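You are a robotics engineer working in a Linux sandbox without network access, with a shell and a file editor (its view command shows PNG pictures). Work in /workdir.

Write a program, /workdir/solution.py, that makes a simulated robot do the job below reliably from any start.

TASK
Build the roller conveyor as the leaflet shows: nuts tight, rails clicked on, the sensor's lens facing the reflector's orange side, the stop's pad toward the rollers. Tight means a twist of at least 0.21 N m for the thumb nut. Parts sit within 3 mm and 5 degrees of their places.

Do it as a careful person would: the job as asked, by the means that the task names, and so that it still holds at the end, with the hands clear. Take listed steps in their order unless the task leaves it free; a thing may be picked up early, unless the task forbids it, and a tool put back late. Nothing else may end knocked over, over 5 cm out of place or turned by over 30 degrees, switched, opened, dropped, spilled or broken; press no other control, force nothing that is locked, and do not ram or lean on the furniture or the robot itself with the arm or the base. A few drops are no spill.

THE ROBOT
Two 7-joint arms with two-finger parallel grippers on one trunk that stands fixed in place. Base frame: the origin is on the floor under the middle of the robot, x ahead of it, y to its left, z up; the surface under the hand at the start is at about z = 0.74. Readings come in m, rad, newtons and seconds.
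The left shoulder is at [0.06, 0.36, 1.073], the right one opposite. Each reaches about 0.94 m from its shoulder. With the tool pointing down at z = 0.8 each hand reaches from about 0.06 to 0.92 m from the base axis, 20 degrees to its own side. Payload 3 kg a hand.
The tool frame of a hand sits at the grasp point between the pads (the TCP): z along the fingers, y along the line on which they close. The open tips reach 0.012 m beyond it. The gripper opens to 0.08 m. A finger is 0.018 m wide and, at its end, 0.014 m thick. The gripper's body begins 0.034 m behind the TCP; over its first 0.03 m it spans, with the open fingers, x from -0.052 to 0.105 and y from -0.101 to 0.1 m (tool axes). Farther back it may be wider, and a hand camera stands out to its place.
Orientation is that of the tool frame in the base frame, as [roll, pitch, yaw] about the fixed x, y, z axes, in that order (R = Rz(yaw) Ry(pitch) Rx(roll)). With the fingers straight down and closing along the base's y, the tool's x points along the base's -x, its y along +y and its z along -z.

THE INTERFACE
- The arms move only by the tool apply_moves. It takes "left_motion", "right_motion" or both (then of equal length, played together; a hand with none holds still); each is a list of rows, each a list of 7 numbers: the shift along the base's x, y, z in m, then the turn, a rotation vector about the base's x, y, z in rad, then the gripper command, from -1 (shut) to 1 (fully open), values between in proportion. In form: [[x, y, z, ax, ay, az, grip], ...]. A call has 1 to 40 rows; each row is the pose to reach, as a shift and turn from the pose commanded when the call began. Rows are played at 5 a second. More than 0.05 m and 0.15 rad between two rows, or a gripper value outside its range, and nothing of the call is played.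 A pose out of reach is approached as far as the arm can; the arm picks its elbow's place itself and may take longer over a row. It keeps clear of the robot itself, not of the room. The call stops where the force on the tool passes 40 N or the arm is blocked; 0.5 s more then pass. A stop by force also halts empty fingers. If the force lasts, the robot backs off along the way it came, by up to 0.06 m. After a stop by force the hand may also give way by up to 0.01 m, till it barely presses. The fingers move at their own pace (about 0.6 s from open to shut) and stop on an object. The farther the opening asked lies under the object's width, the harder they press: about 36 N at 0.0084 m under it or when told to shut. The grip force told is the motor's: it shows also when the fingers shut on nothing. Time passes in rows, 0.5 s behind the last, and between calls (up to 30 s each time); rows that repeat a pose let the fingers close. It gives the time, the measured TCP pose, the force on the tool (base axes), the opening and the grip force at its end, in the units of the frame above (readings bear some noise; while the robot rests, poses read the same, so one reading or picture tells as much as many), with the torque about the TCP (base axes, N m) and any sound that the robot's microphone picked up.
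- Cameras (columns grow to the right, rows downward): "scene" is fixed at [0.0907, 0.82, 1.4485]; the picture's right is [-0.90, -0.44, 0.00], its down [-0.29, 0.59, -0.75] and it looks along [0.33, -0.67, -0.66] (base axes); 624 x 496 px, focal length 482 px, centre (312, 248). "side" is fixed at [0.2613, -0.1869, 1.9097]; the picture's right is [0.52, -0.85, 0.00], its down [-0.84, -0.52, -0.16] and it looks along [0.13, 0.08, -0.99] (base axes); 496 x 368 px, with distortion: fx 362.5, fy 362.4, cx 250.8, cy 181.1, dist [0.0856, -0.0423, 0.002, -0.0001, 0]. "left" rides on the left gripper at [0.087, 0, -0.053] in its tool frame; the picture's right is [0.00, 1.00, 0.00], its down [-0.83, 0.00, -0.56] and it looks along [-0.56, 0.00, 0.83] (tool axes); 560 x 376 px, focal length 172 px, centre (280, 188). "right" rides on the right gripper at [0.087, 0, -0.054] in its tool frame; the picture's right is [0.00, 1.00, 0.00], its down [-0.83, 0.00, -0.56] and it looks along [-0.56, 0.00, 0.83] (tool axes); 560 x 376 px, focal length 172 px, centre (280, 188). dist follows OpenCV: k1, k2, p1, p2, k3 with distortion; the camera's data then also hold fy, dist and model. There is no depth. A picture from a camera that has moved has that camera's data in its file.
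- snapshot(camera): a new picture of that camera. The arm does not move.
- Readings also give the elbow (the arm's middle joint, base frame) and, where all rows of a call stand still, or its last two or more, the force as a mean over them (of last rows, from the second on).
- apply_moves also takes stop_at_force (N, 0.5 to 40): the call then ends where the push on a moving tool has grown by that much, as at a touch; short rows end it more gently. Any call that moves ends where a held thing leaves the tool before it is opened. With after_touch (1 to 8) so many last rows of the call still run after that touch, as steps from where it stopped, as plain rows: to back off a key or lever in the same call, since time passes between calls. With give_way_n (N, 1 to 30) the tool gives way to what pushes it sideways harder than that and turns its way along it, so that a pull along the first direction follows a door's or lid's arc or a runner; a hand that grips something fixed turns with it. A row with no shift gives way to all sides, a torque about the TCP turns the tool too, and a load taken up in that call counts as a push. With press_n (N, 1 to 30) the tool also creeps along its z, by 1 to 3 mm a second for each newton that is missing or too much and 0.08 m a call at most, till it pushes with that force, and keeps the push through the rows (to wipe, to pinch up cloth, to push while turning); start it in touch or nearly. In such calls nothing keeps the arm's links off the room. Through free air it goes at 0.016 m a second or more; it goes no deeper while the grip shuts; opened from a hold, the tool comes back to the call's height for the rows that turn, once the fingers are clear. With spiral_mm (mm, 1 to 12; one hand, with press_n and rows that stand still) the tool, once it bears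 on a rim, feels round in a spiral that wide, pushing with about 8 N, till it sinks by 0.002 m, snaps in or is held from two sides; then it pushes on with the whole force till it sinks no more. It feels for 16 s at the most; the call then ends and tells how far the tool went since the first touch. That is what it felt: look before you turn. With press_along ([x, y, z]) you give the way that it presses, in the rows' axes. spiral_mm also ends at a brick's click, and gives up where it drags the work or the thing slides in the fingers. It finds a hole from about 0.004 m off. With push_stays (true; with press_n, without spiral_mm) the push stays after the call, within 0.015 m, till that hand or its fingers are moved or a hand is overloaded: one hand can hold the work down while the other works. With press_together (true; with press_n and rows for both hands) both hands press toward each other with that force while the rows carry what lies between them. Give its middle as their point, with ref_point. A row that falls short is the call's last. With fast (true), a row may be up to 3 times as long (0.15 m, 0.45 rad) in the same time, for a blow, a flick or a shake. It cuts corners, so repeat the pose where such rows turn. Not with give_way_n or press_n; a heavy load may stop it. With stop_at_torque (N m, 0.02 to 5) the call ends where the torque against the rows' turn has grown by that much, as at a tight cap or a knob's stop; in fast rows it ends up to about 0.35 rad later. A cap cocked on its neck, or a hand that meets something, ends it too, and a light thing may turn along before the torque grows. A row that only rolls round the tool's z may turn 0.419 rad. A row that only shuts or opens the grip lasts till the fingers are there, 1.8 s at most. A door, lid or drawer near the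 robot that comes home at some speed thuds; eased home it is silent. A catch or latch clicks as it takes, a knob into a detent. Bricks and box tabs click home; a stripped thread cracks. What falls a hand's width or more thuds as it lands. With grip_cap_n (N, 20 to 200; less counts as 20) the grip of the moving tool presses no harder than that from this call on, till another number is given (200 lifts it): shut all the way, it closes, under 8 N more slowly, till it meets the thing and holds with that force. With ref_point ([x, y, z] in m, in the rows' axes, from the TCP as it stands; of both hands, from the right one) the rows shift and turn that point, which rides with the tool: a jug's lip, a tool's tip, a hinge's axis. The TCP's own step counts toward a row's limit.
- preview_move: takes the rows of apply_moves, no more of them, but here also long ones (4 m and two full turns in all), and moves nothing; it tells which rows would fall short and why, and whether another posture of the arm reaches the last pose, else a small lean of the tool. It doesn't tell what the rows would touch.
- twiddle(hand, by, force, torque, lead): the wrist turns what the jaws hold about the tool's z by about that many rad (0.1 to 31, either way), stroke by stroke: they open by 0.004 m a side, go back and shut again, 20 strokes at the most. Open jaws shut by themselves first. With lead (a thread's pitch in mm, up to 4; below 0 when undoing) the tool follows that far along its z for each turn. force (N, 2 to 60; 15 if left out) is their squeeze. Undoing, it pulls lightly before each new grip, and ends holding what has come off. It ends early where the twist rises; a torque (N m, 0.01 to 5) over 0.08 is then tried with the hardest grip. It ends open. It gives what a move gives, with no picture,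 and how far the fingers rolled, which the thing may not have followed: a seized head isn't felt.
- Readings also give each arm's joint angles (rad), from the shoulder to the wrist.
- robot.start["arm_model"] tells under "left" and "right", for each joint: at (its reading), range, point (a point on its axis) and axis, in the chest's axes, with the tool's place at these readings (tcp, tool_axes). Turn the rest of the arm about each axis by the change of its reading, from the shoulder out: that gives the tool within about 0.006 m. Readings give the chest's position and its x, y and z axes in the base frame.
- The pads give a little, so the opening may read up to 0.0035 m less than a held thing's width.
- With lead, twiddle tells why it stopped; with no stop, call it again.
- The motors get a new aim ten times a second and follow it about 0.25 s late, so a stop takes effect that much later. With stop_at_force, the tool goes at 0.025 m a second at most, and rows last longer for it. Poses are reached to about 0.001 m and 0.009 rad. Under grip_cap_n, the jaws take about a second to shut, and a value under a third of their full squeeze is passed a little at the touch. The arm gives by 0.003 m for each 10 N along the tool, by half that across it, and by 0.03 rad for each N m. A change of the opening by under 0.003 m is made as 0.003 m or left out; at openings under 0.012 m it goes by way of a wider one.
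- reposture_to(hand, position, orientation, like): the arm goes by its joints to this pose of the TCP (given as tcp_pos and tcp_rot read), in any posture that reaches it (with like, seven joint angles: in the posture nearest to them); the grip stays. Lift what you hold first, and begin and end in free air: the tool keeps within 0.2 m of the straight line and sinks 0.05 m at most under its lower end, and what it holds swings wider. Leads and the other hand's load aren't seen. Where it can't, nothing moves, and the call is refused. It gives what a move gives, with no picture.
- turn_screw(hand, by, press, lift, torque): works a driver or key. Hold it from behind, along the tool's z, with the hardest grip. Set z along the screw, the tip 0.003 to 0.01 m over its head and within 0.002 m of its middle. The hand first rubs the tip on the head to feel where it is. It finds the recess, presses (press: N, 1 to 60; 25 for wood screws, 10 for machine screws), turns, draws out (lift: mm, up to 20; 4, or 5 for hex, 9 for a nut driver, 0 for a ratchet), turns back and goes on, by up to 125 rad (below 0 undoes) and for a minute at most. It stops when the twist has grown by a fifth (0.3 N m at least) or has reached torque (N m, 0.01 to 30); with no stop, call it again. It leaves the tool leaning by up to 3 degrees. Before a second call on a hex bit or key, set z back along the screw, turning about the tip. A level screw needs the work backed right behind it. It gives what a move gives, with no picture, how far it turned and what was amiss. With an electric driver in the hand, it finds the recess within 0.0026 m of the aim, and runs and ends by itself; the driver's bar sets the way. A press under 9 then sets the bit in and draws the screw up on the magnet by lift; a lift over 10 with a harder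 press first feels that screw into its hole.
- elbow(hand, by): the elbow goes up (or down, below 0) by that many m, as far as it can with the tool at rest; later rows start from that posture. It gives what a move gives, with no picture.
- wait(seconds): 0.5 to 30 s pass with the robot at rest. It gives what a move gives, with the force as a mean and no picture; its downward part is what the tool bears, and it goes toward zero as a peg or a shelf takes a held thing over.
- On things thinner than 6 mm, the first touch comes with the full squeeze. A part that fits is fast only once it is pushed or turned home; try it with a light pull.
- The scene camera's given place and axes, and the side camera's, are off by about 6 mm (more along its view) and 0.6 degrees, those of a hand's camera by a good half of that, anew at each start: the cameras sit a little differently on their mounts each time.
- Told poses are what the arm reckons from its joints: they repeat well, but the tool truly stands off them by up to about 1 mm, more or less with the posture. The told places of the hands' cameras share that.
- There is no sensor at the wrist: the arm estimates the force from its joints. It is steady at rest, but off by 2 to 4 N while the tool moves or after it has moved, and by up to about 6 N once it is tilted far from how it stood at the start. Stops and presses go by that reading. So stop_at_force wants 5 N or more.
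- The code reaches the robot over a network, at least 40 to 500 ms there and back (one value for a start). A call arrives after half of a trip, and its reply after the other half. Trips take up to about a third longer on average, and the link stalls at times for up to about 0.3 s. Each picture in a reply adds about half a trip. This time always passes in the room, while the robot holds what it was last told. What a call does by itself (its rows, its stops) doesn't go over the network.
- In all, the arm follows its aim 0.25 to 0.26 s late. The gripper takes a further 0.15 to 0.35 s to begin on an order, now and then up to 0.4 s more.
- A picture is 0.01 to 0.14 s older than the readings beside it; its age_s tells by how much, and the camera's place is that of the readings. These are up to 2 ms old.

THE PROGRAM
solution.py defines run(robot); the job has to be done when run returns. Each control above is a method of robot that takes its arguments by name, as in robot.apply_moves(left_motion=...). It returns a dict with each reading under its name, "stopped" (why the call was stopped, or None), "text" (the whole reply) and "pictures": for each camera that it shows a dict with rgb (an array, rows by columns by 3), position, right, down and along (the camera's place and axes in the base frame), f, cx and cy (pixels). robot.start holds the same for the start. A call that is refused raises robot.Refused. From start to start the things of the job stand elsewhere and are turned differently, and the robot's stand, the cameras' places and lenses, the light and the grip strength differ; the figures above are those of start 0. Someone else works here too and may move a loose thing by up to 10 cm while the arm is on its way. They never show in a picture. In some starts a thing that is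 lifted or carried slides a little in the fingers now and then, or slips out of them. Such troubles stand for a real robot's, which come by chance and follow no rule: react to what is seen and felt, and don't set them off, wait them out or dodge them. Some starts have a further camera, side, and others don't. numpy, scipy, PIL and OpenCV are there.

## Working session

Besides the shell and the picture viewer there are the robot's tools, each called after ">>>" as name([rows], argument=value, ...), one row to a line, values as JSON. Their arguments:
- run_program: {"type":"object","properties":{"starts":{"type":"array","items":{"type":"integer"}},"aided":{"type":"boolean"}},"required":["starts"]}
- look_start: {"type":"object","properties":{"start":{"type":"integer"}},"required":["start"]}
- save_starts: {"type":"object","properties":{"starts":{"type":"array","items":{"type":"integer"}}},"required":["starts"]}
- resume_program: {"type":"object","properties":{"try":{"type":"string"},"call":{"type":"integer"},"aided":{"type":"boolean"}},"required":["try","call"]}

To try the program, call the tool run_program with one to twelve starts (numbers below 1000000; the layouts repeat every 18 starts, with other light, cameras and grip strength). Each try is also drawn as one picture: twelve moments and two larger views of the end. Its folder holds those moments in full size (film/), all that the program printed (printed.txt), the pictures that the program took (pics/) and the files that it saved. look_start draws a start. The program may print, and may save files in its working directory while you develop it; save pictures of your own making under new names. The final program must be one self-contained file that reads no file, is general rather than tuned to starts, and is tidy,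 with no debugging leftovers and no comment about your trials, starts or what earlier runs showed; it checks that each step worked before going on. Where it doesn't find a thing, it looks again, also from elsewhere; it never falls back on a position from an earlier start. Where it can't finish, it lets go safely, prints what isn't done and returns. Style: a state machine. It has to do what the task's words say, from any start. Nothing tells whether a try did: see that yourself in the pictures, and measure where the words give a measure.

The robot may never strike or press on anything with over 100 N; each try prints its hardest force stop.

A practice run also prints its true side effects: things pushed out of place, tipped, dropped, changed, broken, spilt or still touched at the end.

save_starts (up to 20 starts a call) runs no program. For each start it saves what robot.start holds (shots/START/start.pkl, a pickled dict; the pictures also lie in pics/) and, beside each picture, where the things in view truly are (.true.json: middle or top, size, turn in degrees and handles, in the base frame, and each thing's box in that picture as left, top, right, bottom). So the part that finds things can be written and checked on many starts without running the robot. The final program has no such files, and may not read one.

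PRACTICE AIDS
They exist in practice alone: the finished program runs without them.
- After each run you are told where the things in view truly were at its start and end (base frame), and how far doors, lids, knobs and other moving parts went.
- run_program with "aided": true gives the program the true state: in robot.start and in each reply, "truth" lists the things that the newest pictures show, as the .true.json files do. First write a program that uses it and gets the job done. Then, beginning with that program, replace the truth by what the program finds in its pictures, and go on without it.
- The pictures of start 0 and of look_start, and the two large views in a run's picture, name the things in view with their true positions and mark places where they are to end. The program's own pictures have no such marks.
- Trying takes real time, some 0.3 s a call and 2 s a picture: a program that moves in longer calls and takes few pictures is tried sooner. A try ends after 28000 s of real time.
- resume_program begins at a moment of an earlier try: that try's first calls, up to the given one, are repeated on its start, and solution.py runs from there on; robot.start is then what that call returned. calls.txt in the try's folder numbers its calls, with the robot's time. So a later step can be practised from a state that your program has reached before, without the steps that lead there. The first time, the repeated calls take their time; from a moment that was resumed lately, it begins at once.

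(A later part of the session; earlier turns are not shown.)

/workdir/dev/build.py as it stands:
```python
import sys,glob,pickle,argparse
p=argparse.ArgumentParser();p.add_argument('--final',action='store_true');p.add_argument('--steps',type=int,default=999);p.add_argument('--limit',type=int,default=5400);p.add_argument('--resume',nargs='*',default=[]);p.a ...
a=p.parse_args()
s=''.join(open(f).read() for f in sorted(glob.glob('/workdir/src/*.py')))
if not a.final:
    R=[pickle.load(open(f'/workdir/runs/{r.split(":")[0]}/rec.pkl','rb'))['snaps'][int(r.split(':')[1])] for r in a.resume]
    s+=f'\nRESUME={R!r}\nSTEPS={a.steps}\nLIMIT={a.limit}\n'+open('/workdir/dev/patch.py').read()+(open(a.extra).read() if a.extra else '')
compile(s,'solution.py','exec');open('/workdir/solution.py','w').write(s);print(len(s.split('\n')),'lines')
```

```bash
cd /workdir/dev && cat br.sh && sh br.sh 030_41 | head -120
```

```text
# brief log: br.sh run_start [from-pattern]
sed -n "/${2:-.}/,\$p" /workdir/runs/${1%_*}_start${1#*_}/log.txt | grep -E "^==|PRINT|found|missing \{'|STOP|spiral|search_table|preview|Error" | grep -v "force on the tool changed" | sed -E 's/ +/ /g; s/\[ /[/g; s/ F \[[^]]*\]//; s/; the commanded.*heard/ heard/; s/; the commanded.*//; s/([0-9]{2})\.[0-9]?/\1/g; s/^== (#[0-9]+) t[0-9]+ [^|]*\|/\1/' | cut -c1-135
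 found frame m0.48 [-25 355 -12] y172 t0.6 terr[-0.1 0.5 0.2] yaw172 tilt0
 found frame m0.48 [-5.3 244 -12] y178 t0.6 terr[0.3 0.1 0.2] yaw179 tilt0
 found rail m0.72 [14 -408 -2.8] y13 t0.2 terr[0.4 -0. 0.9] yaw14 tilt0
 found rail m0.66 [-46 -207 -3.7] y178 t0.5 terr[-60 200 0. ] yaw14 tilt0
 found rubber roller m0.55 [37 -17 9.1] y73 t0.5 terr[-0.1 -0.3 -1.2] yaw163 tilt4
 found rubber roller m0.51 [-214 -430 -2.9] y93 t0.7 terr[0. 0.6 -0.2] yaw4.0 tilt26
 found sensor m0.58 [-128 143 -12] y46 t0.1 terr[-0.3 0.2 0.3] yaw-44 tilt0
 found stop m0.48 [-189 -93 -6.4] y175 t0.5 terr[-0.2 0.1 0.3] yaw-5.0 tilt0
 found nut m0.50 [-216 164 -3.4] y0.0 t0.2 terr[-0.3 0.3 0.3] yaw-98 tilt0
 found nut m0.46 [-139 -150 -3.5] y-0.2 t1.0 terr[0. 0.1 0.2] yaw101 tilt0
 found steel roller m0.49 [-45 52 9.6] y128 t0.8 terr[-0.3 -0. -0.7] yaw-142 tilt4
 found steel roller m0.44 [-180 -287 7.8] y89 t0.6 terr[-0.2 0.8 0.5] yaw0.0 tilt0
 found steel roller m0.37 [1.1 -309 3.5] y17 t0.1 terr[0.1 -0.1 0.2] yaw108 tilt139
 found steel roller m0.34 [33 -575 -3.1] y8.1 t0.2 terr[-0.2 -0.5 -0.4] yaw98 tilt94
 found steel roller m0.31 [-100 -287 7.1] y89 t0.2 terr[-0.1 0.7 -0.2] yaw0.0 tilt0
 found steel roller m0.31 [169 -230 -2.4] y114 t0.1 terr[0.3 1.3 0.3] yaw24 tilt116
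 found reflector m0.42 [-132 49 -12] y141 t0.2 terr[-0.6 -0.2 0.1] yaw-128 tilt0
#53 rubber roller ASIDE right [37 -17 16] y73 t0.5 34 -> [60 -475 4.3] y0.0 t0.0 32 cost 0.5 1s
#67 steel roller ASIDE left [-36 41 16] y-51 t0.8 34 -> [-121 485 4.3] y-0.0 t0.0 32 cost 1.5 2s
#84 frame fit left [-25 355 19] y-7.5 t0.6 18 -> [45 -0. 32] y-90 t0.0 16 cost 0.1 6s
#107 frame fit left [-3.3 244 19] y178 t10 18 -> [-45 2.1 32] y-90 t10 16 cost 0.5 1s
#112 frame fit left [-4.3 234 19] y174 t10 18 -> [-45 2.1 32] y-90 t10 16 cost 0.5 2s
#127 nut fit left [-216 164 4.6] y0.0 t0.2 41 -> [88 0. 26] y0.0 t0.0 39 cost 0.1 1s
== #141 t234 far nut Fastening left [88 0. 25] y0.0 t0.0 0.0
#157 nut fit left [-139 -151 4.5] y-0.2 t1.0 41 -> [-88 0. 26] y-15 t0.0 39 cost 0.3 1s
#172 reflector ASIDE left [-132 49 56] y-38 t0.2 47 -> [-135 305 56] y180 t0.0 45 cost 0.3 0s
== #186 t387 near nut Fastening left [-88 0. 25] y0.0 t0.0 0.2
#202 rubber roller fit right [-214 -430 2.1] y93 t0.7 34 -> [0. -17 54] y180 t0.0 32 cost 0.9 1s
#221 rubber roller fit right [59 -474 3.9] y-0.0 t0.3 34 -> [-0. -87 56] y0.0 t0.0 32 cost 0.6 0s
#239 steel roller fit right [-100 -287 12] y89 t0.2 34 -> [0. 120 54] y180 t20 32 cost 0.7 4s
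#256 steel roller fit right [-180 -287 12] y89 t0.6 34 -> [0. 86 54] y180 t10 24 cost 0.4 4s
#273 steel roller fit right [33 -575 3.9] y8.1 t0.2 34 -> [-0. 51 56] y-0.0 t10 32 cost 0.7 4s
#290 steel roller fit left [-134 485 4. ] y-0.0 t0.1 34 -> [-0. 17 56] y-0.0 t0.0 24 cost 1.6 4s
 #300 STOP stopped in row 21 (left hand): the held thing left the tool heard None [-40 160 91] y-0.1 t0.1
PRINT carry: the left arm was stopped: stopped in row 21 (left hand): the held thing left the tool
 missing {'steel roller': 1} 12s
 > search_table #307
 found steel roller m0.39 [-66 601 -3.4] y2.9 t0.5 terr[0.3 0. -0.7] yaw-87 tilt53
#322 steel roller fit left [-66 601 3.6] y2.9 t0.5 34 -> [-0. 17 56] y0.0 t0.0 24 cost 1.1 4s
#338 steel roller fit right [167 -231 7.5] y114 t10 34 -> [0. -52 59] y180 t0.0 24 cost 2.2 4s
#359 steel roller fit right [26 -301 13] y17 t0.1 25 -> [27 -122 59] y0.0 t0.0 24 cost 5.5 7s
 #367 STOP stopped in row 4 (right hand): the held thing left the tool heard None [26 -300 51] y17 t0.2
PRINT carry: the right arm was stopped: stopped in row 4 (right hand): the held thing left the tool
 found steel roller m0.42 [-0.4 -308 4.1] y17 t0.2 terr[-0.4 -0.6 0.8] yaw108 tilt139
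#377 steel roller fit right [25 -300 14 ] y17 t0.2 25 -> [27 -122 59] y0.0 t0.0 24 cost 4.8 8s
#394 rail fit right [14 -408 2.7] y13 t0.2 26 -> [45 -0. 60] y90 t0.0 24 cost 0.2 1s
== #408 t848 far rail Fastening right [45 0. 76] y90 t0.0 0.0
#413 rail fit right [-136 -204 4.6] y-1.9 t0.5 21 -> [-45 -90 62] y90 t0.0 24 cost 3.7 0s
== #427 t877 near rail Fastening right [-45 0. 76] y90 t0.0 0.0
#431 reflector fit left [-133 305 66] y-0.0 t0.0 47 -> [60 172 80] y180 t0.0 45 cost 1.5 0s
#453 sensor fit left [-126 145 56] y-43 t0.1 45 -> [-57 172 69 ] y-90 t0.0 43 cost 1.2 0s
#469 stop fit left [-189 -93 50] y-5.0 t0.5 67 -> [0. -172 57] y-90 t0.0 65 cost 0.2 0s
PRINT The conveyor is built.
```

```bash
cd /workdir && python3 dev/build.py --final && wc solution.py && sed -n 1,560p solution.py
```

```text
2454 lines
  2453  15477 126693 solution.py
"""Builds the roller conveyor of the leaflet: frames, nuts, rollers, rails, reflector, sensor and stop.

Both hand cameras are calibrated on the base plate's hole grid, and the parts are found by fitting their shapes to
the pictures. A planner picks the arm and the grasp for each step and sets aside what is in the way. The state
machine (Builder, at the end of the file) does one step at a time, checks it, and looks again after any mishap.

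Lengths are in mm and forces in N. Poses are given in the bench frame: its origin is the middle of the plate's top,
x points away from the robot and z up.
"""
import collections
import contextlib
import functools
import itertools
import math

import cv2
import numpy as np
from scipy import ndimage
from scipy.optimize import least_squares
from scipy.spatial import cKDTree
from scipy.spatial.transform import Rotation
from scipy.stats import theilslopes

DEG = np.pi / 180
EX, EY, EZ = np.eye(3)
HANDS = ("left", "right")


class StepFailed(Exception):
    """A step did not work out; the state machine looks again and retries."""


# ---------------------------------------------------------------- poses (4 x 4)

def shift(x=0.0, y=0.0, z=0.0):
    pose = np.eye(4)
    pose[:3, 3] = x, y, z
    return pose


def turn(vector):
    pose = np.eye(4)
    pose[:3, :3] = cv2.Rodrigues(np.array(vector, float))[0]
    return pose


def flat(x, y, z, yaw=0.0):
    return shift(x, y, z) @ turn(yaw * EZ)


def inv(pose):
    back = np.eye(4)
    back[:3, :3] = pose[:3, :3].T
    back[:3, 3] = -pose[:3, :3].T @ pose[:3, 3]
    return back


def apply(pose, points):
    return np.asarray(points, float) @ pose[:3, :3].T + pose[:3, 3]


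def place_of(pose):
    return pose[:3, 3].copy()


def turn_of(pose):
    return Rotation.from_matrix(pose[:3, :3]).as_rotvec()


def yaw_of(pose):
    """The part of a pose's turn that is about the vertical."""
    return np.arctan2(pose[1, 0] - pose[0, 1], pose[0, 0] + pose[1, 1])


def heading_of(pose):
    """The direction of a pose's x axis, seen from above."""
    return np.arctan2(pose[1, 0], pose[0, 0])


def tilt_of(pose):
    return np.arccos(np.clip(pose[2, 2], -1, 1))


def nudged(pose, step):
    """The pose shifted by step[:3] and turned by step[3:] about its own origin, in base axes."""
    out = turn(step[3:6]) @ pose
    out[:3, 3] = pose[:3, 3] + step[:3]
    return out


def gap_between(start, goal):
    """The step that nudges start onto goal."""
    return np.r_[goal[:3, 3] - start[:3, 3], turn_of(goal @ inv(start))]


def raised(pose, by):
    return shift(z=by) @ pose


def swivelled(pose, angle):
    return nudged(pose, np.r_[0, 0, 0, 0, 0, angle])


def wrap(angle, period=2 * np.pi):
    return (angle + period / 2) % period - period / 2


def norm(vectors):
    return np.sqrt(np.square(vectors).sum(-1))


def unit(vectors):
    return vectors / (norm(vectors)[..., None] + 1e-12)


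def level_grid(low, high, z, step):
    """Points that cover a level rectangle, as rows (x) by columns (y)."""
    x, y = np.meshgrid(np.arange(low[0], high[0], step), np.arange(low[1], high[1], step), indexing="ij")
    return np.stack([x, y, np.full(x.shape, float(z))], -1)


DOWN = turn(np.pi * EY)


def tool_pose(place, yaw=0.0, pitch=0.0, roll=0.0):
    """Fingers down; at yaw 0 the camera is on the robot's side; pitch swings the fingers toward it."""
    return flat(*place, yaw) @ turn(pitch * EY) @ turn(roll * EX) @ DOWN


# ---------------------------------------------------------------- solids

CLOSE_UP = 140.0


class Boxes:
    """A set of oriented boxes: the form in which things hide and hinder each other."""

    def __init__(self, middles, axes, halves):
        self.middles, self.axes, self.halves = middles, axes, halves

    @staticmethod
    def join(sets):
        sets = list(sets) + [Boxes(np.zeros((0, 3)), np.zeros((0, 3, 3)), np.zeros((0, 3)))]
        return Boxes(*(np.concatenate(column) for column in zip(*((s.middles, s.axes, s.halves) for s in sets))))

    def __getitem__(self, which):
        return Boxes(self.middles[which], self.axes[which], self.halves[which])

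    def moved(self, pose):
        return Boxes(apply(pose, self.middles), pose[:3, :3] @ self.axes, self.halves)

    def grown(self, by):
        return Boxes(self.middles, self.axes, self.halves + by)

    def corners(self):
        signs = np.array(list(itertools.product((-1, 1), repeat=3)))
        return self.middles[:, None] + (signs * self.halves[:, None]) @ self.axes.transpose(0, 2, 1)

    def spans(self):
        return (np.abs(self.axes) @ self.halves[..., None])[..., 0]

    def lowest(self):
        return (self.middles - self.spans)[:, 2].min()

    def highest(self):
        return (self.middles + self.spans)[:, 2].max()

    def clearance(self, other, most=15.0):
        """The least distance to the other set (separating axes); negative where they overlap."""
        apart = np.abs(self.middles[:, None] - other.middles) - self.spans[:, None] - other.spans
        mine, theirs = np.nonzero(apart.max(2) < most)
        if not len(mine):
            return most
        a, b = self[mine], other[theirs]
        rows_a, rows_b = a.axes.transpose(0, 2, 1), b.axes.transpose(0, 2, 1)
        crossed = np.cross(rows_a[:, :, None], rows_b[:, None]).reshape(-1, 9, 3)
        crossed = np.where(norm(crossed)[..., None] > 1e-3, unit(crossed), EZ)
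        ways = np.concatenate([rows_a, rows_b, crossed], 1)
        gaps = np.abs(ways @ (a.middles - b.middles)[..., None])
        gaps -= np.abs(ways @ a.axes) @ a.halves[..., None] + np.abs(ways @ b.axes) @ b.halves[..., None]
        return min(most, gaps.max(1).min())

    def hold(self, points, margin=0.0):
        """Which of the points lie inside a box."""
        return (abs((points - self.middles[:, None]) @ self.axes) < self.halves[:, None] + margin).all(2).any(0)

    def entries(self, eye, rays):
        """For each box and ray: after how many lengths the ray enters the box, or infinity."""
        start = (eye - self.middles)[:, None] @ self.axes
        pace = 1 / (rays @ self.axes + 1e-9)
        middle, half = -start * pace, self.halves[:, None] * np.abs(pace)
        enter, leave = (middle - half).max(2), (middle + half).min(2)
        return np.where((enter < leave) & (leave > 0), enter, np.inf)

    def tops(self, points):
        """The height of the first box that lies straight below each point."""
        start, pace = (points - self.middles[:, None]) @ self.axes, 1 / (1e-9 - self.axes[:, 2:])
        middle, half = -start * pace, self.halves[:, None] * np.abs(pace)
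        enter, leave = (middle - half).max(2), (middle + half).min(2)
        return points[:, 2] - np.where((enter < leave) & (enter > 0), enter, 999).min(0)

    def hide(self, points, eye):
        """Which of the points lie behind or inside a box, seen from the eye."""
        low, high = np.r_[points, [eye]].min(0), np.r_[points, [eye]].max(0)
        near = self[((self.middles + self.spans > low) & (self.middles - self.spans < high)).all(1)]
        return (near.entries(eye, points - eye) < 1).any(0)


class Block:
    """A box of one colour, given by its ranges along x, y and z (one number: that far both ways)."""

    def __init__(self, x, y, z, colour="metal"):
        ranges = np.array([(-r, r) if np.isscalar(r) else sorted(r) for r in (x, y, z)], float)
        middle, half = ranges.mean(1), np.diff(ranges)[:, 0] / 2
        self.colour, self.flank = colour, 0.0
        self.boxes = Boxes(middle[None], np.eye(3)[None], half[None])

    def rims(self):
        middle, half, axes = self.boxes.middles[0], self.boxes.halves[0], np.eye(3)
        rows = []
        for k, s, t in itertools.product(range(3), (-1, 1), (-1, 1)):
            one, two = s * axes[k - 1], t * axes[k - 2]
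            for along in spread(half[k]):
                rows.append([middle + (one + two) * half + along * axes[k], axes[k], one, two])
        return np.array(rows).reshape(-1, 4, 3)

    def edges(self, eye):
        """Points on the edges, each with its direction and the normals of the two faces that meet there."""
        return self.rims


class Sieve(Block):
    """A metal block with a grid of holes, given by their places along x and along y."""

    def __init__(self, x, y, z, holes):
        super().__init__(x, y, z)
        corners = self.boxes.corners()[0]
        self.face = level_grid(corners[0] - 6, corners[-1] + 6, corners[-1, 2], 1.0)
        self.holes = np.array([(*place, corners[-1, 2]) for place in itertools.product(*holes)])


class Drum:
    """A cylinder of one colour round the z axis of the given pose."""

    def __init__(self, radius, z, colour="metal", pose=np.eye(4)):
        self.radius, self.colour, self.flank = radius, colour, 0.2 * radius * (colour in ("metal", "gleam"))
        low, high = (-z, z) if np.isscalar(z) else sorted(z)
        self.pose, self.half = pose @ shift(z=(low + high) / 2), (high - low) / 2
        slab = Block(radius, 0.3 * radius, self.half).boxes
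        self.boxes = Boxes.join(slab.moved(self.pose @ turn(k * np.pi / 4 * EZ)) for k in range(4))
        angles = np.linspace(0, 2 * np.pi, 2 * int(4 + 2 * radius), endpoint=False)
        self.rims = np.array([[radius * out + self.half * end, np.cross(EZ, out), out, end]
                              for end in (EZ, -EZ) for out in np.c_[np.cos(angles), np.sin(angles), 0 * angles]])

    def edges(self, eye):
        toward = apply(inv(self.pose), eye) * (1, 1, 0)
        rows = [self.rims[::1 if norm(eye) < CLOSE_UP else 2]]
        if norm(toward) > self.radius:
            grazing = np.arccos(self.radius / norm(toward))
            for sign in (-1, 1):
                angles = np.arctan2(toward[1], toward[0]) + sign * grazing + np.array([0, -0.1, 0.1])
                out, one, two = np.c_[np.cos(angles), np.sin(angles), 0 * angles]
                side = np.tile([self.radius * out, EZ, one, two], (len(spread(self.half)), 1, 1))
                side[:, 0, 2] = spread(self.half)
                rows.append(side)
        rows = np.concatenate(rows) @ self.pose[:3, :3].T
        rows[:, 0] += self.pose[:3, 3]
        return rows


def spread(half):
    """Evenly spaced places along an edge; long edges are sampled more thinly."""
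    count = int(round((2 * half) ** 0.7 / 1.6))
    return ((np.arange(count) + 0.5) * 2 / max(count, 1) - 1) * half


def boxes_of(solids):
    return Boxes.join(solid.boxes for solid in solids)


NOTHING = Boxes.join([])


# ---------------------------------------------------------------- the gripper, in its tool frame

TIP = 12.0
FULL_OPENING = 80.0
CAMERA_PLACE = np.array([87.0, 0.0, -53.5])
HAND = boxes_of([
    Block(24, 101, (-100, -34)), Block(32, 45, (-110, -42)), Block((-53, -28), 18, (-83, -42)),
    Block((72, 110), 16, (-85, -46)), Block((25, 80), 8, (-100, -66)), Block(46, 46, (-290, -105))])


@functools.cache
def fingers(opening):
    half = opening / 2
    steps = ((9, 0, 15, (-1, TIP)), (9.5, 0, 18, (-7, -1)), (10.5, 5, 22, (-14, -7)), (10.5, 5, 26.5, (-34, -14)))
    return boxes_of(Block(x, (s * (half + inner), s * (half + outer)), z)
                    for s in (-1, 1) for x, inner, outer, z in steps)


# ---------------------------------------------------------------- the kit

PITCH = 12.7
PLATE_HOLES = np.array([18, 31])
SURFACE = 740.0
TABLE = -12.7
TABLE_TOP = ((-255, -610), (430, 620))
TABLE_TO_GREY = np.exp([0, 0.22, 0.48])
WALL_X, WALL_HEIGHT, FLANGE = 45.0, 52.0, 3.2
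STUD_X, STUD_HEIGHT, PIN_Y = 88.9, 15.0, 114.3
SLOTS = (np.arange(8) - 3.5) * 35.0
AXLE_HEIGHT, RAIL_HEIGHT = 35.0, 54.5
NUT_CAUGHT, NUT_TIGHT = 18.4, 12.3
SOCKET_HEIGHT = 15.0
PLATE_SOCKETS = ((-60, 172), (60, 172), (0, -172))
HOLDER_SOCKETS = ((-175, -130), (-175, -70), (-175, -10))
SHELF = TABLE + 6.0
LEAFLET_LEAN = 30 * DEG
CLUTTER_HEIGHT = 65.0
ALONG_X = turn(np.pi / 2 * EY)
LENS = shift(z=68) @ ALONG_X


def around(middle, half):
    return middle - half, middle + half


def row(count, middle=0.0):
    return middle + (np.arange(count) - (count - 1) / 2) * PITCH


def slotted_wall(x, y, levels, slots):
    """levels: the heights of the wall's foot, of its slots' bottoms and of its top."""
    teeth = np.r_[x[0], np.c_[slots - 3.5, slots + 3.5].ravel(), x[1]].reshape(-1, 2)
    return [Block(x, around(y, 2), levels[:2])] + [Block(tooth, around(y, 2), levels[1:]) for tooth in teeth]


def roller_solids(colour):
    return [Drum(10, 37.4, colour, ALONG_X)] + [Drum(radius, (s * 37.4, s * end), "metal", ALONG_X)
                                                 for s in (-1, 1) for radius, end in ((4.8, 41.3), (2.5, 53))]


SOLIDS = {
    "frame": [Sieve(146.05, (-57, -2), (0, FLANGE), (row(23), row(4, -28.85))),
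              *slotted_wall((-146.05, 146.05), 0, (0, 32, WALL_HEIGHT), SLOTS)],
    "nut": [Drum(13.6, (-2.3, 9), "black"), Drum(8.6, (-9, -2.3), "black"), Drum(2.8, 9.2)],
    "rubber roller": roller_solids("black"),
    "steel roller": roller_solids("gleam"),
    "rail": [Block(149.5, 6, 9.5, "blue")],
    "reflector": [Block(6.7, 16.7, (51, 83.1), "white"), Block(6, 6, (0, 51)),
                  Block((6.7, 6.9), 15, (51.7, 81.7), "orange")],
    "sensor": [Block(12.7, 11.7, (51, 83.1), "yellow"), Block(6, 6, (0, 51)),
               Drum(9, (12.7, 17.8), "dark", LENS), Drum(7, (17.8, 18.3), "red", LENS)],
    "stop": [Block(7.7, 26.5, (41, 69.3), "red"), Block(6, 6, (0, 41)), Block((7.7, 13.5), 22.5, (46.7, 65.3), "dark")],
}
HULLS = {kind: boxes_of(solids) for kind, solids in SOLIDS.items()}
POSTS = ("reflector", "sensor", "stop")
ROLLERS = ("rubber roller", "steel roller")
LYING = ("rail", "nut", *ROLLERS)
QUARTER_TURNS = [turn(k * np.pi / 2 * EX) for k in range(4)]
POST_ATTITUDES = [np.eye(4), turn(np.pi * EX)] + [ALONG_X @ turn(k * np.pi / 2 * EZ) for k in range(4)]
POST_LEANS = [shift(z=67) @ turn(15 * DEG * axis) @ shift(z=-67) for axis in (EX, -EX, EY, -EY)]
# A roller hangs in its slots, or one of its collars is caught on a slot's mouth.
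PERCHES = [shift(3 * end, 0, 9.3 * abs(end)) @ turn(-13 * DEG * end * EY) for end in (0, -1, 1)]
TUMBLES = {"nut": [turn(2 * np.pi * k / count * EZ) @ turn(tilt * DEG * EY)
                   for tilt, count in ((0, 1), (15, 1), (50, 7), (90, 9), (135, 6), (180, 1)) for k in range(count)],
           "rail": QUARTER_TURNS} | dict.fromkeys(POSTS, POST_LEANS)
RAIL_MARKS = SOLIDS["rail"] + [Block(149, 6.3, around(-2.5, 0.5)), Block(146, 3, (-9.9, -9.5))]
SHADED_REFLECTOR = [Block(6.7, 16.7, (51, 83.1))] + SOLIDS["reflector"][1:]
PLATE = Sieve(*PLATE_HOLES * PITCH / 2, (TABLE, 0), map(row, PLATE_HOLES))
FIXTURES = boxes_of(
    [PLATE]
    + [Drum(3.7, (0, 11), pose=shift(x, y)) for x in (-STUD_X, STUD_X) for y in (-PIN_Y, PIN_Y)]
    + [Drum(2.5, (0, STUD_HEIGHT), pose=shift(x)) for x in (-STUD_X, STUD_X)]
    + [Block(around(x, 9.5), around(y, 9.5), (0, SOCKET_HEIGHT), "black") for x, y in PLATE_SOCKETS]
    + [Block(around(-175, 20), (-160, 20), (TABLE, SHELF))]
    + [Block(around(x, 9.5), around(y, 9.5), (SHELF, SHELF + SOCKET_HEIGHT)) for x, y in HOLDER_SOCKETS]
    + [Block((-205, 125), around(-288, 52), (TABLE, SHELF))]
    + [block for y in around(-288, 45)
       for block in slotted_wall((-190, 110), y, SHELF + np.array([0, 11, 19]), np.arange(-180, 101, 40))])
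TABLE_SLAB = Block(*zip(*TABLE_TOP), (TABLE - 30, TABLE)).boxes
CONVEYOR = Block(104, 152, (0, 64)).boxes
CHANNEL = Block(WALL_X - 8, 140, (0, WALL_HEIGHT)).boxes


# ---------------------------------------------------------------- the leaflet's steps

class Job:
    """One part to be fitted. It is let go `drop` above its seat; nuts and rails are then made fast."""

    def __init__(self, name, kind, seat, drop=0.0):
        self.name, self.kind, self.seat, self.drop = name, kind, seat, drop
        self.part, self.fast, self.failures = None, False, 0

    def takes(self, part):
        """Whether the part sits in this job's place."""
        if part.kind != self.kind:
            return False
        off, axes = place_of(part.pose) - place_of(self.seat), np.diag(part.pose.T @ self.seat)[:3]
        if self.kind == "nut":
            return norm(off[:2]) < 3 and off[2] < self.drop + 2.5 and axes[2] > np.cos(8 * DEG)
        if self.kind in ROLLERS:
            # A roller cannot lie this near its seat without hanging in both slots.
            return (abs(off) < (8, 7, 4)).all() and abs(axes[0]) > np.cos(8 * DEG)
        return norm(off) < 3 and (abs(axes[0]) if self.kind == "rail" else axes.min()) > np.cos(5 * DEG)

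    @property
    def done(self):
        return self.part is not None and (self.fast or self.kind not in ("nut", "rail"))


def leaflet_jobs():
    sides = (("far", 1), ("near", -1))
    rubber_slots = (1, 3)
    jobs = [Job(f"{name} frame", "frame", flat(side * WALL_X, 0, 0, side * np.pi / 2)) for name, side in sides]
    jobs += [Job(f"{name} nut", "nut", shift(side * STUD_X, 0, NUT_TIGHT), NUT_CAUGHT - NUT_TIGHT)
             for name, side in sides]
    jobs += [Job(f"{kind} in slot {slot + 1}", kind, shift(0, SLOTS[slot], AXLE_HEIGHT), 14.5)
             for kind in ROLLERS for slot in reversed(range(len(SLOTS)))
             if (slot in rubber_slots) == (kind == "rubber roller")]
    jobs += [Job(f"{name} rail", "rail", flat(side * WALL_X, 0, RAIL_HEIGHT, np.pi / 2)) for name, side in sides]
    near, far, end = PLATE_SOCKETS
    return jobs + [Job("reflector", "reflector", flat(*far, 0, np.pi)), Job("sensor", "sensor", flat(*near, 0, 0)),
                   Job("stop", "stop", flat(*end, 0, np.pi / 2))]


# ---------------------------------------------------------------- pictures

def told_camera(picture):
    pose = shift(*np.multiply(picture["position"], 1000))
    pose[:3, :3] = np.transpose([picture["right"], picture["down"], picture["along"]])
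    return pose


class View:
    """One picture of a hand camera, placed in the bench frame."""

    def __init__(self, picture, tool, opening, bench, mount):
        self.rgb = np.asarray(picture["rgb"], np.uint8)
        self.focal = picture["f"]
        self.centre = np.array([picture["cx"], picture["cy"]]) - 0.5
        self.told, self.told_tool, self.opening = told_camera(picture), tool, round(opening)
        self.place(bench, mount)

    def place(self, bench, mount):
        """bench: the bench frame as the arm reckons it; mount: the camera against its told pose."""
        self.pose = inv(bench) @ self.told @ mount
        self.tool = inv(bench) @ self.told_tool
        self.eye = place_of(self.pose)
        self.open = np.zeros(self.rgb.shape[:2], np.float32)
        self.open[2:-2, 2:-2] = 1
        own = Boxes.join([fingers(self.opening).grown(0.5), Block(20, 101, (-60, -33)).boxes]).moved(self.tool)
        for corners in own.corners():
            cv2.fillConvexPoly(self.open, cv2.convexHull(self.project(corners).round().astype(np.int32)), 0)
        self.open = cv2.erode(self.open, np.ones((3, 3)))

    def depth(self, points):
        return (points - self.eye) @ self.pose[:3, 2]

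    def project(self, points):
        local = (points - self.eye) @ self.pose[:3, :3]
        return self.centre + self.focal * local[..., :2] / np.maximum(local[..., 2:], 1.0)

    def rays(self, pixels):
        local = (pixels - self.centre) / self.focal
        return unit(local @ self.pose[:3, :2].T + self.pose[:3, 2])

    def resect(self, places, pixels):
        """The misfit in pixels and the pose of a plane whose given places show at these pixels."""
        lens = np.array([[self.focal, 0, self.centre[0]], [0, self.focal, self.centre[1]], [0, 0, 1]])
        _, spin, place = cv2.solvePnP(places, pixels, lens, None)
        pose = self.pose @ shift(*place.ravel()) @ turn(spin)
        return np.median(norm(self.project(apply(pose, places)) - pixels)), pose

    def shows(self, points):
        return (sample(self.open, self.project(points)) > 0.9) & (self.depth(points) > 15)

    def watches(self, place, others):
        """Whether the place is near and in plain sight."""
        return norm(place - self.eye) < 290 and self.shows(place[None])[0] and not others.hide(place[None], self.eye)[0]

    def grey(self):
        return self.rgb.astype(np.float32).mean(2)

    def white(self):
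        """What a grey as bright as the table top looks like; it takes out exposure and colour cast."""
        spots = level_grid(*TABLE_TOP, TABLE, 8).reshape(-1, 3)
        colours = sample(self.rgb, self.project(spots[self.shows(spots) & (norm(spots - self.eye) < 450)])) + 2.0
        redness, blueness = np.log(colours[:, ::2] / colours[:, 1:2]).T
        brown = (abs(redness - 0.24) < 0.15) & (abs(blueness + 0.3) < 0.18) & (redness - blueness > 0.33)
        return np.float32((np.median(colours[brown], 0) if brown.sum() > 20 else (125, 100, 75)) * TABLE_TO_GREY)

    def colours(self):
        """For each colour of the kit, how well each pixel matches it, from 0 to 1."""
        logs = np.log((cv2.GaussianBlur(self.rgb.astype(np.float32), (0, 0), 0.7) + 2) / self.white)
        light, red, blue = logs.max(2), logs[..., 0] - logs[..., 1], logs[..., 2] - logs[..., 1]
        tint = np.hypot(red, blue)
        white = ramp(light, -0.55, -0.3) * ramp(tint, 0.28, 0.18)
        glaring = ramp(light, 0.2, 0.35) * ramp(red, 0.1, 0.18) * ramp(blue, -0.04, -0.12) * ramp(blue, -0.8, -0.6)
        specks = cv2.blur(cv2.morphologyEx(np.exp(logs[..., 1]), cv2.MORPH_BLACKHAT, np.ones((7, 7))), (9, 9))
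        return {
            "blue": ramp(blue - red, 0.3, 0.7),
            "yellow": ramp(blue, -0.6, -0.95) * ramp(red, 0.55, 0.42),
            "red": ramp(red, 0.42, 0.62) * ramp(blue, -0.65, -0.4),
            "orange": np.maximum(ramp(red, 0.38, 0.52) * ramp(blue, -0.4, -0.65), glaring),
            "black": ramp(light, -0.35, -0.6) * ramp(tint, 0.36, 0.2),
            "dark": ramp(light, -0.3, -0.6),
            "white": white,
            "plain": white * ramp(specks, 0.07, 0.025),
            "table": ramp(np.hypot(red - 0.22, blue + 0.26), 0.2, 0.1),
            "gleam": ramp(tint, 0.36, 0.22) * ramp(light, -0.9, -0.6),
            "metal": ramp(tint, 0.7, 0.5) * ramp(light, -0.9, -0.5),
        }

    def slopes(self):
        """The picture's slopes to the right and downward, in brightness and in two stressed tints."""
        mix = np.float32([[1 / 3, 1 / 3, 1 / 3], [1.5, -1.5, 0], [0.75, 0.75, -1.5]])
        image = cv2.GaussianBlur(cv2.transform(self.rgb / self.white, mix), (0, 0), 0.6)
        return [cv2.Sobel(image, cv2.CV_32F, 1 - k, k) / 8 for k in (0, 1)]

    def sharpness(self, pixels, across):
        """How clearly the picture changes at these pixels in the given direction alone."""
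        right, down = (sample(slope, pixels) for slope in self.slopes)
        x, y = across[..., :1], across[..., 1:]
        return np.maximum(norm(right * x + down * y) - 1.3 * norm(right * y - down * x), 0)


def ramp(values, none, full):
    return np.clip((values - none) / (full - none), 0, 1)


def sample(image, pixels):
    """The image's values at these pixels; zero outside it."""
    maps = np.clip(pixels, -9, 9999).astype(np.float32).reshape(len(pixels), -1, 2) if len(pixels) else None
    shape = pixels.shape[:-1] + image.shape[2:]
    return np.zeros(shape) if maps is None else cv2.remap(image, maps, None, cv2.INTER_LINEAR).reshape(shape)


# ---------------------------------------------------------------- the plate's hole grid

def dark_dots(view, grid, farthest):
    """The middles of small dark spots on a plane that is given as a grid of points 1 mm apart."""
    image = cv2.GaussianBlur(sample(view.grey, view.project(grid)), (0, 0), 0.7)
    filled = cv2.morphologyEx(image, cv2.MORPH_CLOSE, cv2.getStructuringElement(cv2.MORPH_ELLIPSE, (9, 9)))
    depth = cv2.GaussianBlur((filled - image) / (filled + 8), (0, 0), 1.4)
    usable = cv2.erode(np.uint8(view.shows(grid) & (norm(grid - view.eye) < farthest)), np.ones((11, 11)),
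                       borderValue=0)
    i, j = np.nonzero((depth == ndimage.maximum_filter(depth, 9)) & (depth > 0.05) & (usable > 0))
    points = grid[i, j]
    for di, dj in ((1, 0), (0, 1)):
        before, after = depth[i - di, j - dj], depth[i + di, j + dj]
        part = 0.5 * (before - after) / (before + after - 2 * depth[i, j] - 1e-9)
        points = points + part[:, None] * (grid[di, dj] - grid[0, 0])
```

```bash
cd /workdir && cat src/90_machine.py
```

```text
# ---------------------------------------------------------------- the state machine

# Where the left hand's camera looks from (place, yaw, pitch); the right one's are mirrored.
PLATE_LOOKS = (((-20, 30, 227), 0, 20), ((-20, 50, 207), -90, 30), ((30, 40, 177), -160, 0),
               ((-20, 150, 157), -90, -20), ((-80, -30, 172), 45, 0), ((-130, 40, 157), 0, -20))
TABLE_LOOKS = tuple(((x, y, 237), 0, pitch) for x, pitch, ys in ((50, 20, (120, 295, 470)), (-160, 30, (470, 295, 120)))
                    for y in ys)
CLOSE_LOOKS = ((-50, -75, 175), (-115, 0, 175), (-50, 75, 175))
DRIFT_LEEWAY = (0.7, 0.7, 0.5, 0.1, 0.1, 0.15)
TOUCH, RAIL_PUSH, NUT_TWIST = 11, 32, 0.32
NUT_STROKES, NUT_PINCH = 24, 22.5
MOST_FAILURES = 12


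class Builder:
    """Each state is a method that does one step, checks it and returns the next state."""

    def __init__(self, robot):
        readings, self.sounds = dict(robot.start), set()
        self.arms = [Arm(robot, readings, self.sounds, hand) for hand in HANDS]
        self.world = World()
        self.planner = Planner(self.world, self.arms)
        self.ready, self.snagged, self.false_starts, self.inspections = False, False, 0, 0
        self.views = []
        self.job = self.step = self.held = self.target = self.sought = None

    def run(self):
        state = self.find_plate
        while state:
            try:
                state = state()
            except (StepFailed, ValueError, cv2.error) as failure:  # a fit, too, may break down on a poor picture
                print(f"{state.__name__}: {failure}")
                state = self.recover if state != self.retire else None
        undone = [job.name for job in self.world.jobs if not job.done]
        print("Not done: " + ", ".join(undone) if undone else "The conveyor is built.")

    # ------------------------------------------------------------ helpers

    def use(self, arm):
        """Gives the bench to this arm; the other one goes to its rest."""
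        for other in self.arms:
            if other is not arm and norm(gap_between(other.aim, other.resting_pose)) > 30:
                other.travel(other.resting_pose, self.world.obstacles())
        self.planner.busy = arm
        return arm

    def tour(self, arm, looks):
        for eye, yaw, pitch in looks:
            yield self.use(arm).look_from(np.multiply(eye, (1, arm.side, 1)), yaw * arm.side, pitch,
                                          self.world.obstacles())

    def look_around(self, place):
        """Close views of a place on the bench, by the arm that gets there more easily."""
        place = place * (1, 1, 0)
        arm = self.use(min(self.arms, key=lambda arm: abs(norm((arm.shoulder - place) * (1, 1.5, 0)) - 400)
                           - 150 * (arm is self.planner.busy)))
        return [arm.look_from(place + offset, 0, 5, self.world.obstacles()) for offset in CLOSE_LOOKS]

    def resolve_doubts(self):
        """Looks for each part that is in doubt where it should be, and round about."""
        world, reviewed = self.world, []
        while world.doubts and len(reviewed) < 12:
            part = world.doubts.pop(0)
            if not any(old.kind == part.kind and norm(old.middle - part.middle) < 15 for old in reviewed):
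                reviewed.append(part)
                world.review(part, self.look_around(part.middle))
        world.doubts = []

    def may_go_on(self):
        return all(job.failures < MOST_FAILURES for job in self.world.jobs)

    def load(self):
        return [HULLS[self.step.part.kind].moved(self.held)]

    def holds_part(self):
        return self.step.hold.fills(self.step.arm.width)

    def withdraw(self, arm):
        arm.follow(arm.line(arm.aim, backed_off(arm.aim, HOVER), 14))

    # ------------------------------------------------------------ getting to know the bench

    def find_plate(self):
        for arm in self.arms:
            arm.bench = shift(z=SURFACE - TABLE)
            if self.false_starts:
                arm.go(tool_pose(arm.shoulder + (410 + 45 * self.false_starts, -190 * arm.side, -60)))
        plate = locate_plate([arm.look() for arm in self.arms])
        if plate is None:
            raise StepFailed("the plate is not in view")
        for arm in self.arms:
            arm.bench = arm.bench @ plate
        return self.calibrate

    def calibrate(self):
        """Each arm looks over its half of the table and measures the plate's hole grid in its own reckoning."""
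        self.views = []
        for arm in self.arms:
            arm.bench = self.arms[0].bench
            views = list(self.tour(arm, PLATE_LOOKS + TABLE_LOOKS))
            arm.bench, arm.mount = calibration(views, arm.bench)
            self.views += views
        if norm(gap_between(*(arm.bench for arm in self.arms))[:3]) > 8:
            raise StepFailed("the arms do not agree on where the plate is")
        return self.take_stock

    def take_stock(self):
        world = self.world
        world.leaflet = find_leaflet(self.views) or world.leaflet
        world.find_missing(self.views, TABLE_TOP, LOW_HEIGHTS)
        world.clutter = find_clutter(self.views, world.known().grown(12))
        self.ready = True
        world.doubts.sort(key=lambda part: part.middle[1])
        self.resolve_doubts()
        if any(map(world.missing, STOCK)):
            self.search_table()
        world.clutter = find_clutter(self.views, world.known().grown(12))
        return self.choose

    def search(self):
        self.resolve_doubts()
        return self.search_table if any(map(self.world.missing, STOCK)) else self.choose

    def search_table(self):
        """Goes over the table again, lower and from other places, until nothing is missing."""
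        views, chance = [], np.random.default_rng(round(self.arms[0].readings["clock"]))
        for arm in sorted(self.arms, key=lambda arm: arm is not self.planner.busy):
            looks = [(np.add(eye, (*chance.uniform(-40, 40, 2), -40)), yaw, pitch)
                     for eye, yaw, pitch in PLATE_LOOKS[:1] + TABLE_LOOKS]
            views += self.tour(arm, looks)
            self.world.find_missing(views, TABLE_TOP, ALL_HEIGHTS)
            self.resolve_doubts()
            if not any(map(self.world.missing, STOCK)):
                break
        else:
            self.world.mirages = []
        return self.choose

    def choose(self):
        self.job, self.step = next((job for job in self.world.jobs if not job.done), None), None
        if not self.may_go_on():
            return self.retire
        if any(arm.wound_up for arm in self.arms):
            return self.unwind
        if self.world.doubts:
            return self.search
        if self.job is None:
            return self.inspect
        if not self.job.part and all(part.kind != self.job.kind for part in self.world.loose):
            self.job.failures += 2
            return self.search_table
        self.step = self.planner.next_step(self.job)
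        self.job.failures += 0.2
        if self.step.arm is not self.planner.busy:
            self.use(self.step.arm)
            if isinstance(self.step, Move) and not self.planner.first_in_reach([self.step]):
                return self.choose
        if isinstance(self.step, Fastening):
            return self.screw if self.job.kind == "nut" else self.press
        return self.approach

    # ------------------------------------------------------------ moving one part

    def approach(self):
        """Looks at the part from aside and from just above the grasp."""
        arm, part, obstacles = self.step.arm, self.step.part, self.world.obstacles()
        hover = backed_off(self.step.pick, HOVER)
        yaw = yaw_of(hover @ DOWN)
        eyes = apply(flat(*part.middle[:2], part.boxes.highest(), yaw), [(-110, -50, 125), (-110, 50, 125)])
        views = [arm.look_from(min(eyes, key=lambda eye: abs(norm(eye - arm.shoulder) - 500)), yaw / DEG, 5, obstacles)]
        arm.opening = self.step.opening
        arm.travel(hover, obstacles)
        seen = self.world.sighting(part, views + [arm.look()], 0.5)
        faint = 0.85 * PLAUSIBLE if part.kind == "steel roller" else max(PLAUSIBLE, 0.8 * part.merit)
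        if seen.merit < faint and (part.kind == "frame" or not seen.convincing):
            self.sought = part
            self.world.mirages.append(part)
            raise StepFailed(f"the {part.kind} is not where it was")
        moved = norm(seen.boxes.corners() - part.boxes.corners()).max()
        part.pose, part.merit = seen.pose, seen.merit
        if moved > 7:
            return self.choose
        return self.grasp if isinstance(self.step, Move) else self.nudge

    def grasp(self):
        move, tool = self.step, self.step.pick
        arm, part = move.arm, move.part
        self.sought = part
        arm.go(backed_off(tool, np.clip(part.boxes.highest() + TIP + 6 - tool[2, 3], 24, HOVER)))
        if arm.feel(tool, TOUCH) > 2.5:
            raise StepFailed(f"the fingers met something at the {part.kind}")
        arm.grip(0)
        if not self.holds_part():
            arm.grip(move.opening)
            self.world.mirages.append(part)
            raise StepFailed(f"the fingers did not close on the {part.kind}")
        self.planner.vacated[part.kind] += [part.middle] * (move.job is None)
        self.world.forget(part)
        # The jaws square the part up between them; along the pads it stays where it was.
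        slide = place_of(inv(arm.pose) @ tool) * (1, 0, 1)
        self.held, self.snagged = shift(*slide) @ inv(move.hold.tool), False
        return self.carry

    def carry(self):
        arm = self.use(self.step.arm)
        arm.travel(raised(self.step.goal @ inv(self.held), 30), self.world.obstacles(), self.load())
        return self.align

    def align(self):
        """Sees how the part sits in the fingers and how the hand stands to the plate."""
        arm, kind = self.step.arm, self.step.part.kind
        view = arm.look()
        if not self.holds_part():
            raise StepFailed(f"the {kind} has slipped")
        before = self.load()[0].corners()
        if not self.step.hold.rough:
            self.held = examine_held(kind, self.held, view, 1.15 if self.snagged else 3)
        slid = norm(self.load()[0].corners() - before).max()
        hiding = Boxes.join([self.world.known()[1:], self.load()[0].moved(view.tool)])
        plate = fit([PLATE], np.eye(4), [view], hiding, DRIFT_LEEWAY, (1.5, 1)) if self.step.snug else np.eye(4)
        self.target = plate @ self.step.goal @ inv(self.held)
        return self.carry if slid > 8 else self.hand_over if self.step.aloft else self.set_down

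    def hand_over(self):
        """The other hand takes the part crosswise, and so turns it by a quarter."""
        giver, obstacles = self.step.arm, self.world.obstacles()
        part = Part(self.step.part.kind, giver.pose @ self.held)
        move = self.planner.take_over(part, giver, self.job)
        if move is None:
            raise StepFailed(f"no way found to take over the {part.kind}")
        taker = move.arm
        taker.opening = move.opening + 10
        taker.travel(backed_off(move.pick, 150), obstacles)
        taker.go(backed_off(move.pick, 30))
        if taker.feel(move.pick, TOUCH) < 4:
            taker.grip(0)
        if not move.hold.fills(taker.width):
            taker.grip(move.opening + 10)
            taker.go(backed_off(move.pick, 150))
            raise StepFailed(f"the other hand did not get the {part.kind}")
        self.step, self.held = move, inv(move.hold.tool)
        giver.grip(giver.width + 24)
        giver.go(backed_off(giver.aim, 150))
        return self.carry

    def set_down(self):
        """Lowers the part until it rests; if it is held up on a rim, feels round for the way in, or aims anew."""
        arm, kind, snug = self.step.arm, self.step.part.kind, self.step.snug
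        hanging = snug and kind in ROLLERS
        slack = 2.5 if hanging else 3.7
        arm.go(raised(self.target, 20))
        for beyond in (0,) if hanging else (4, 8, 12):
            short = arm.feel(raised(self.target, -beyond), TOUCH, 3) - beyond
            if short + beyond > 1.2:
                break
        if snug and slack < short < 19 and self.holds_part():
            arm.bear_down([arm.aim] * 3, spiral_mm=4)
        if not self.holds_part():
            raise StepFailed(f"the {kind} has slipped")
        miss = place_of(arm.pose) - place_of(self.target)
        if snug and (miss[2] > slack or norm(miss[:2]) > 6):
            if self.snagged:
                raise StepFailed(f"the {kind} does not go into its place")
            self.snagged = True
            return self.carry
        if hanging and miss[2] < -2:
            arm.go(raised(arm.aim, -miss[2]))
        return self.release

    def release(self):
        move = self.step
        move.arm.grip(move.release)
        self.held, self.sought = None, Part(move.part.kind, move.goal)
        if move.job:
            move.job.fast = False
            self.sought.pose = raised(move.job.seat, move.job.drop * (move.job.kind == "nut"))
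        self.withdraw(move.arm)
        return self.check

    def check(self):
        move, arm = self.step, self.step.arm
        views = [arm.look()]
        if move.job and move.job.kind in ROLLERS:
            # Whether both ends have dropped into their slots shows only from aside.
            arm.travel(shift(y=55 * arm.side) @ arm.aim, self.world.obstacles())
            views.append(arm.look())
        seen = self.world.sighting(self.sought, views, 0.4)
        if seen.convincing and (move.job is None or move.job.takes(seen)):
            self.world.add(seen)
        else:
            self.world.doubts.append(self.sought)
        self.sought, self.world.daring = None, 0
        return self.choose

    def nudge(self):
        """Slides a part that cannot be grasped into the open; where it has got to is seen afterwards."""
        _, arm, part, tool, way, on_top, _ = self.step
        self.planner.nudges[tuple(np.sign(way))] += 1
        self.sought = part
        touched = arm.feel(raised(tool, -8 * on_top), TOUCH, 3) > 1
        if touched != on_top:
            raise StepFailed(f"the fingertips did not come down as planned at the {part.kind}")
        if on_top:
            arm.bear_down(arm.line(arm.aim, shift(*way) @ arm.aim, 6))
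        else:
            arm.feel(shift(*way) @ tool, TOUCH)
        part.pose = shift(*(place_of(arm.pose) - place_of(tool))[:2]) @ part.pose
        return self.back_away

    # ------------------------------------------------------------ making parts fast

    def stroke(self, count):
        """Turns the nut on with light pinches that slip once it is down."""
        _, arm, tool, _ = self.step
        sweep = [swivelled(tool, angle) for angle in np.linspace(STROKE, -STROKE, 5)]
        poses = sweep + sweep[-1:] + sweep[::-1] + sweep[:1]
        openings = [NUT_PINCH] * 6 + [STROKE_OPENING] * 6
        for _ in range(0, count, 3):
            if arm.play(poses * 3, openings * 3, fast=True):
                arm.grip(STROKE_OPENING)
                break

    def screw(self):
        _, arm, tool, job = self.step
        arm.opening = STROKE_OPENING
        arm.travel(raised(swivelled(tool, STROKE), HOVER), self.world.obstacles())
        self.sought = job.part
        if arm.feel(swivelled(tool, STROKE), TOUCH) > 2.5:
            raise StepFailed("the fingers met something at the nut")
        self.stroke(round(NUT_STROKES * np.clip((job.part.pose[2, 3] - NUT_TIGHT + 1) / job.drop, 0, 1)))
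        tight = 0
        for _ in range(10):
            arm.go(swivelled(tool, 20 * DEG))
            reply = arm.call("twiddle", hand=arm.hand, by=0.7, lead=1, force=60, torque=NUT_TWIST)
            arm.told_aim = arm.told_pose
            tight = tight + 1 if "torque asked" in str(reply["stopped"]) else 0
            if tight == 2:
                job.fast, job.part.pose, self.sought = True, job.seat, None
                self.withdraw(arm)
                return self.choose
            if not tight:
                arm.go(swivelled(tool, STROKE))
                self.stroke(3)
        raise StepFailed(f"the {job.name} does not come tight")

    def press(self):
        _, arm, tool, job = self.step
        arm.opening = 0
        arm.travel(raised(tool, 25), self.world.obstacles())
        arm.go(raised(tool, 4))
        arm.feel(raised(tool, -18), RAIL_PUSH, 1.2)
        self.withdraw(arm)
        job.fast = any("snap" in sound or "click" in sound for sound in self.sounds)
        self.sounds.clear()
        if not job.fast:
            self.sought = job.part
            raise StepFailed(f"the {job.name} did not click")
        return self.choose

    # ------------------------------------------------------------ the end, and mishaps

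    def inspect(self):
        """Looks over the rails, which lock the rest in, and the posts; one that is out of place is fitted again."""
        self.inspections += 1
        views = [view for y in (-110, 110) for view in self.look_around(np.array([0, y, 0]))]
        for job in self.world.jobs:
            if job.kind in ("rail", *POSTS) and self.inspections < 3:
                seen = self.world.sighting(job.part, views, 0.4)
                if seen.merit < PLAUSIBLE or not job.takes(seen):
                    self.world.doubts.append(job.part)
        self.resolve_doubts()
        return self.retire if all(job.done for job in self.world.jobs) else self.choose

    def recover(self):
        if not self.ready:
            self.false_starts += 1
            return self.find_plate if self.false_starts < 4 else None
        (self.job or self.world.jobs[-1]).failures += 1
        if self.held is None:
            self.planner.setbacks += [(self.step.arm, self.step.pick)] if self.step else []
        elif self.holds_part():
            self.planner.setbacks.append((self.step.arm, self.step.put))
            return self.put_back if self.step.job or self.step.aloft else self.put_down
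        else:
            self.sought = Part(self.step.part.kind, self.step.arm.pose @ self.held)
        self.step = self.held = None
        return self.back_away if self.sought and self.may_go_on() else self.choose

    def unwind(self):
        arm = max(self.arms, key=lambda arm: (arm.wound_up, arm is self.planner.busy))
        self.use(arm).unwind(self.world.obstacles())
        if arm.wound_up:
            raise StepFailed(f"the {arm.hand} arm does not unwind")
        return self.choose

    def put_back(self):
        """Takes a part that cannot be fitted back to the table."""
        job, refuge = self.step.job, self.planner.refuge(self.step)
        self.world.doubts += [Part(job.kind, job.seat)] if job else []
        self.step = refuge or self.step
        return self.carry if refuge else self.put_down

    def put_down(self):
        """Lowers the held part onto whatever is under it."""
        arm, held, self.held = self.step.arm, self.held, None
        self.sought = Part(self.step.part.kind, arm.aim @ held)
        arm.feel(raised(arm.aim, TABLE - self.sought.boxes.lowest()), TOUCH)
        self.sought.pose = arm.pose @ held
        return self.back_away

    def back_away(self):
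        arm = self.planner.busy
        if arm.opening < arm.width - 1:
            arm.grip(min(arm.width + 8, FULL_OPENING))
        arm.feel(backed_off(arm.aim, 25), 2 * TOUCH)
        self.world.doubts.append(self.sought)
        self.sought = None
        return self.search

    def retire(self):
        self.use(None)


def run(robot):
    Builder(robot).run()
```

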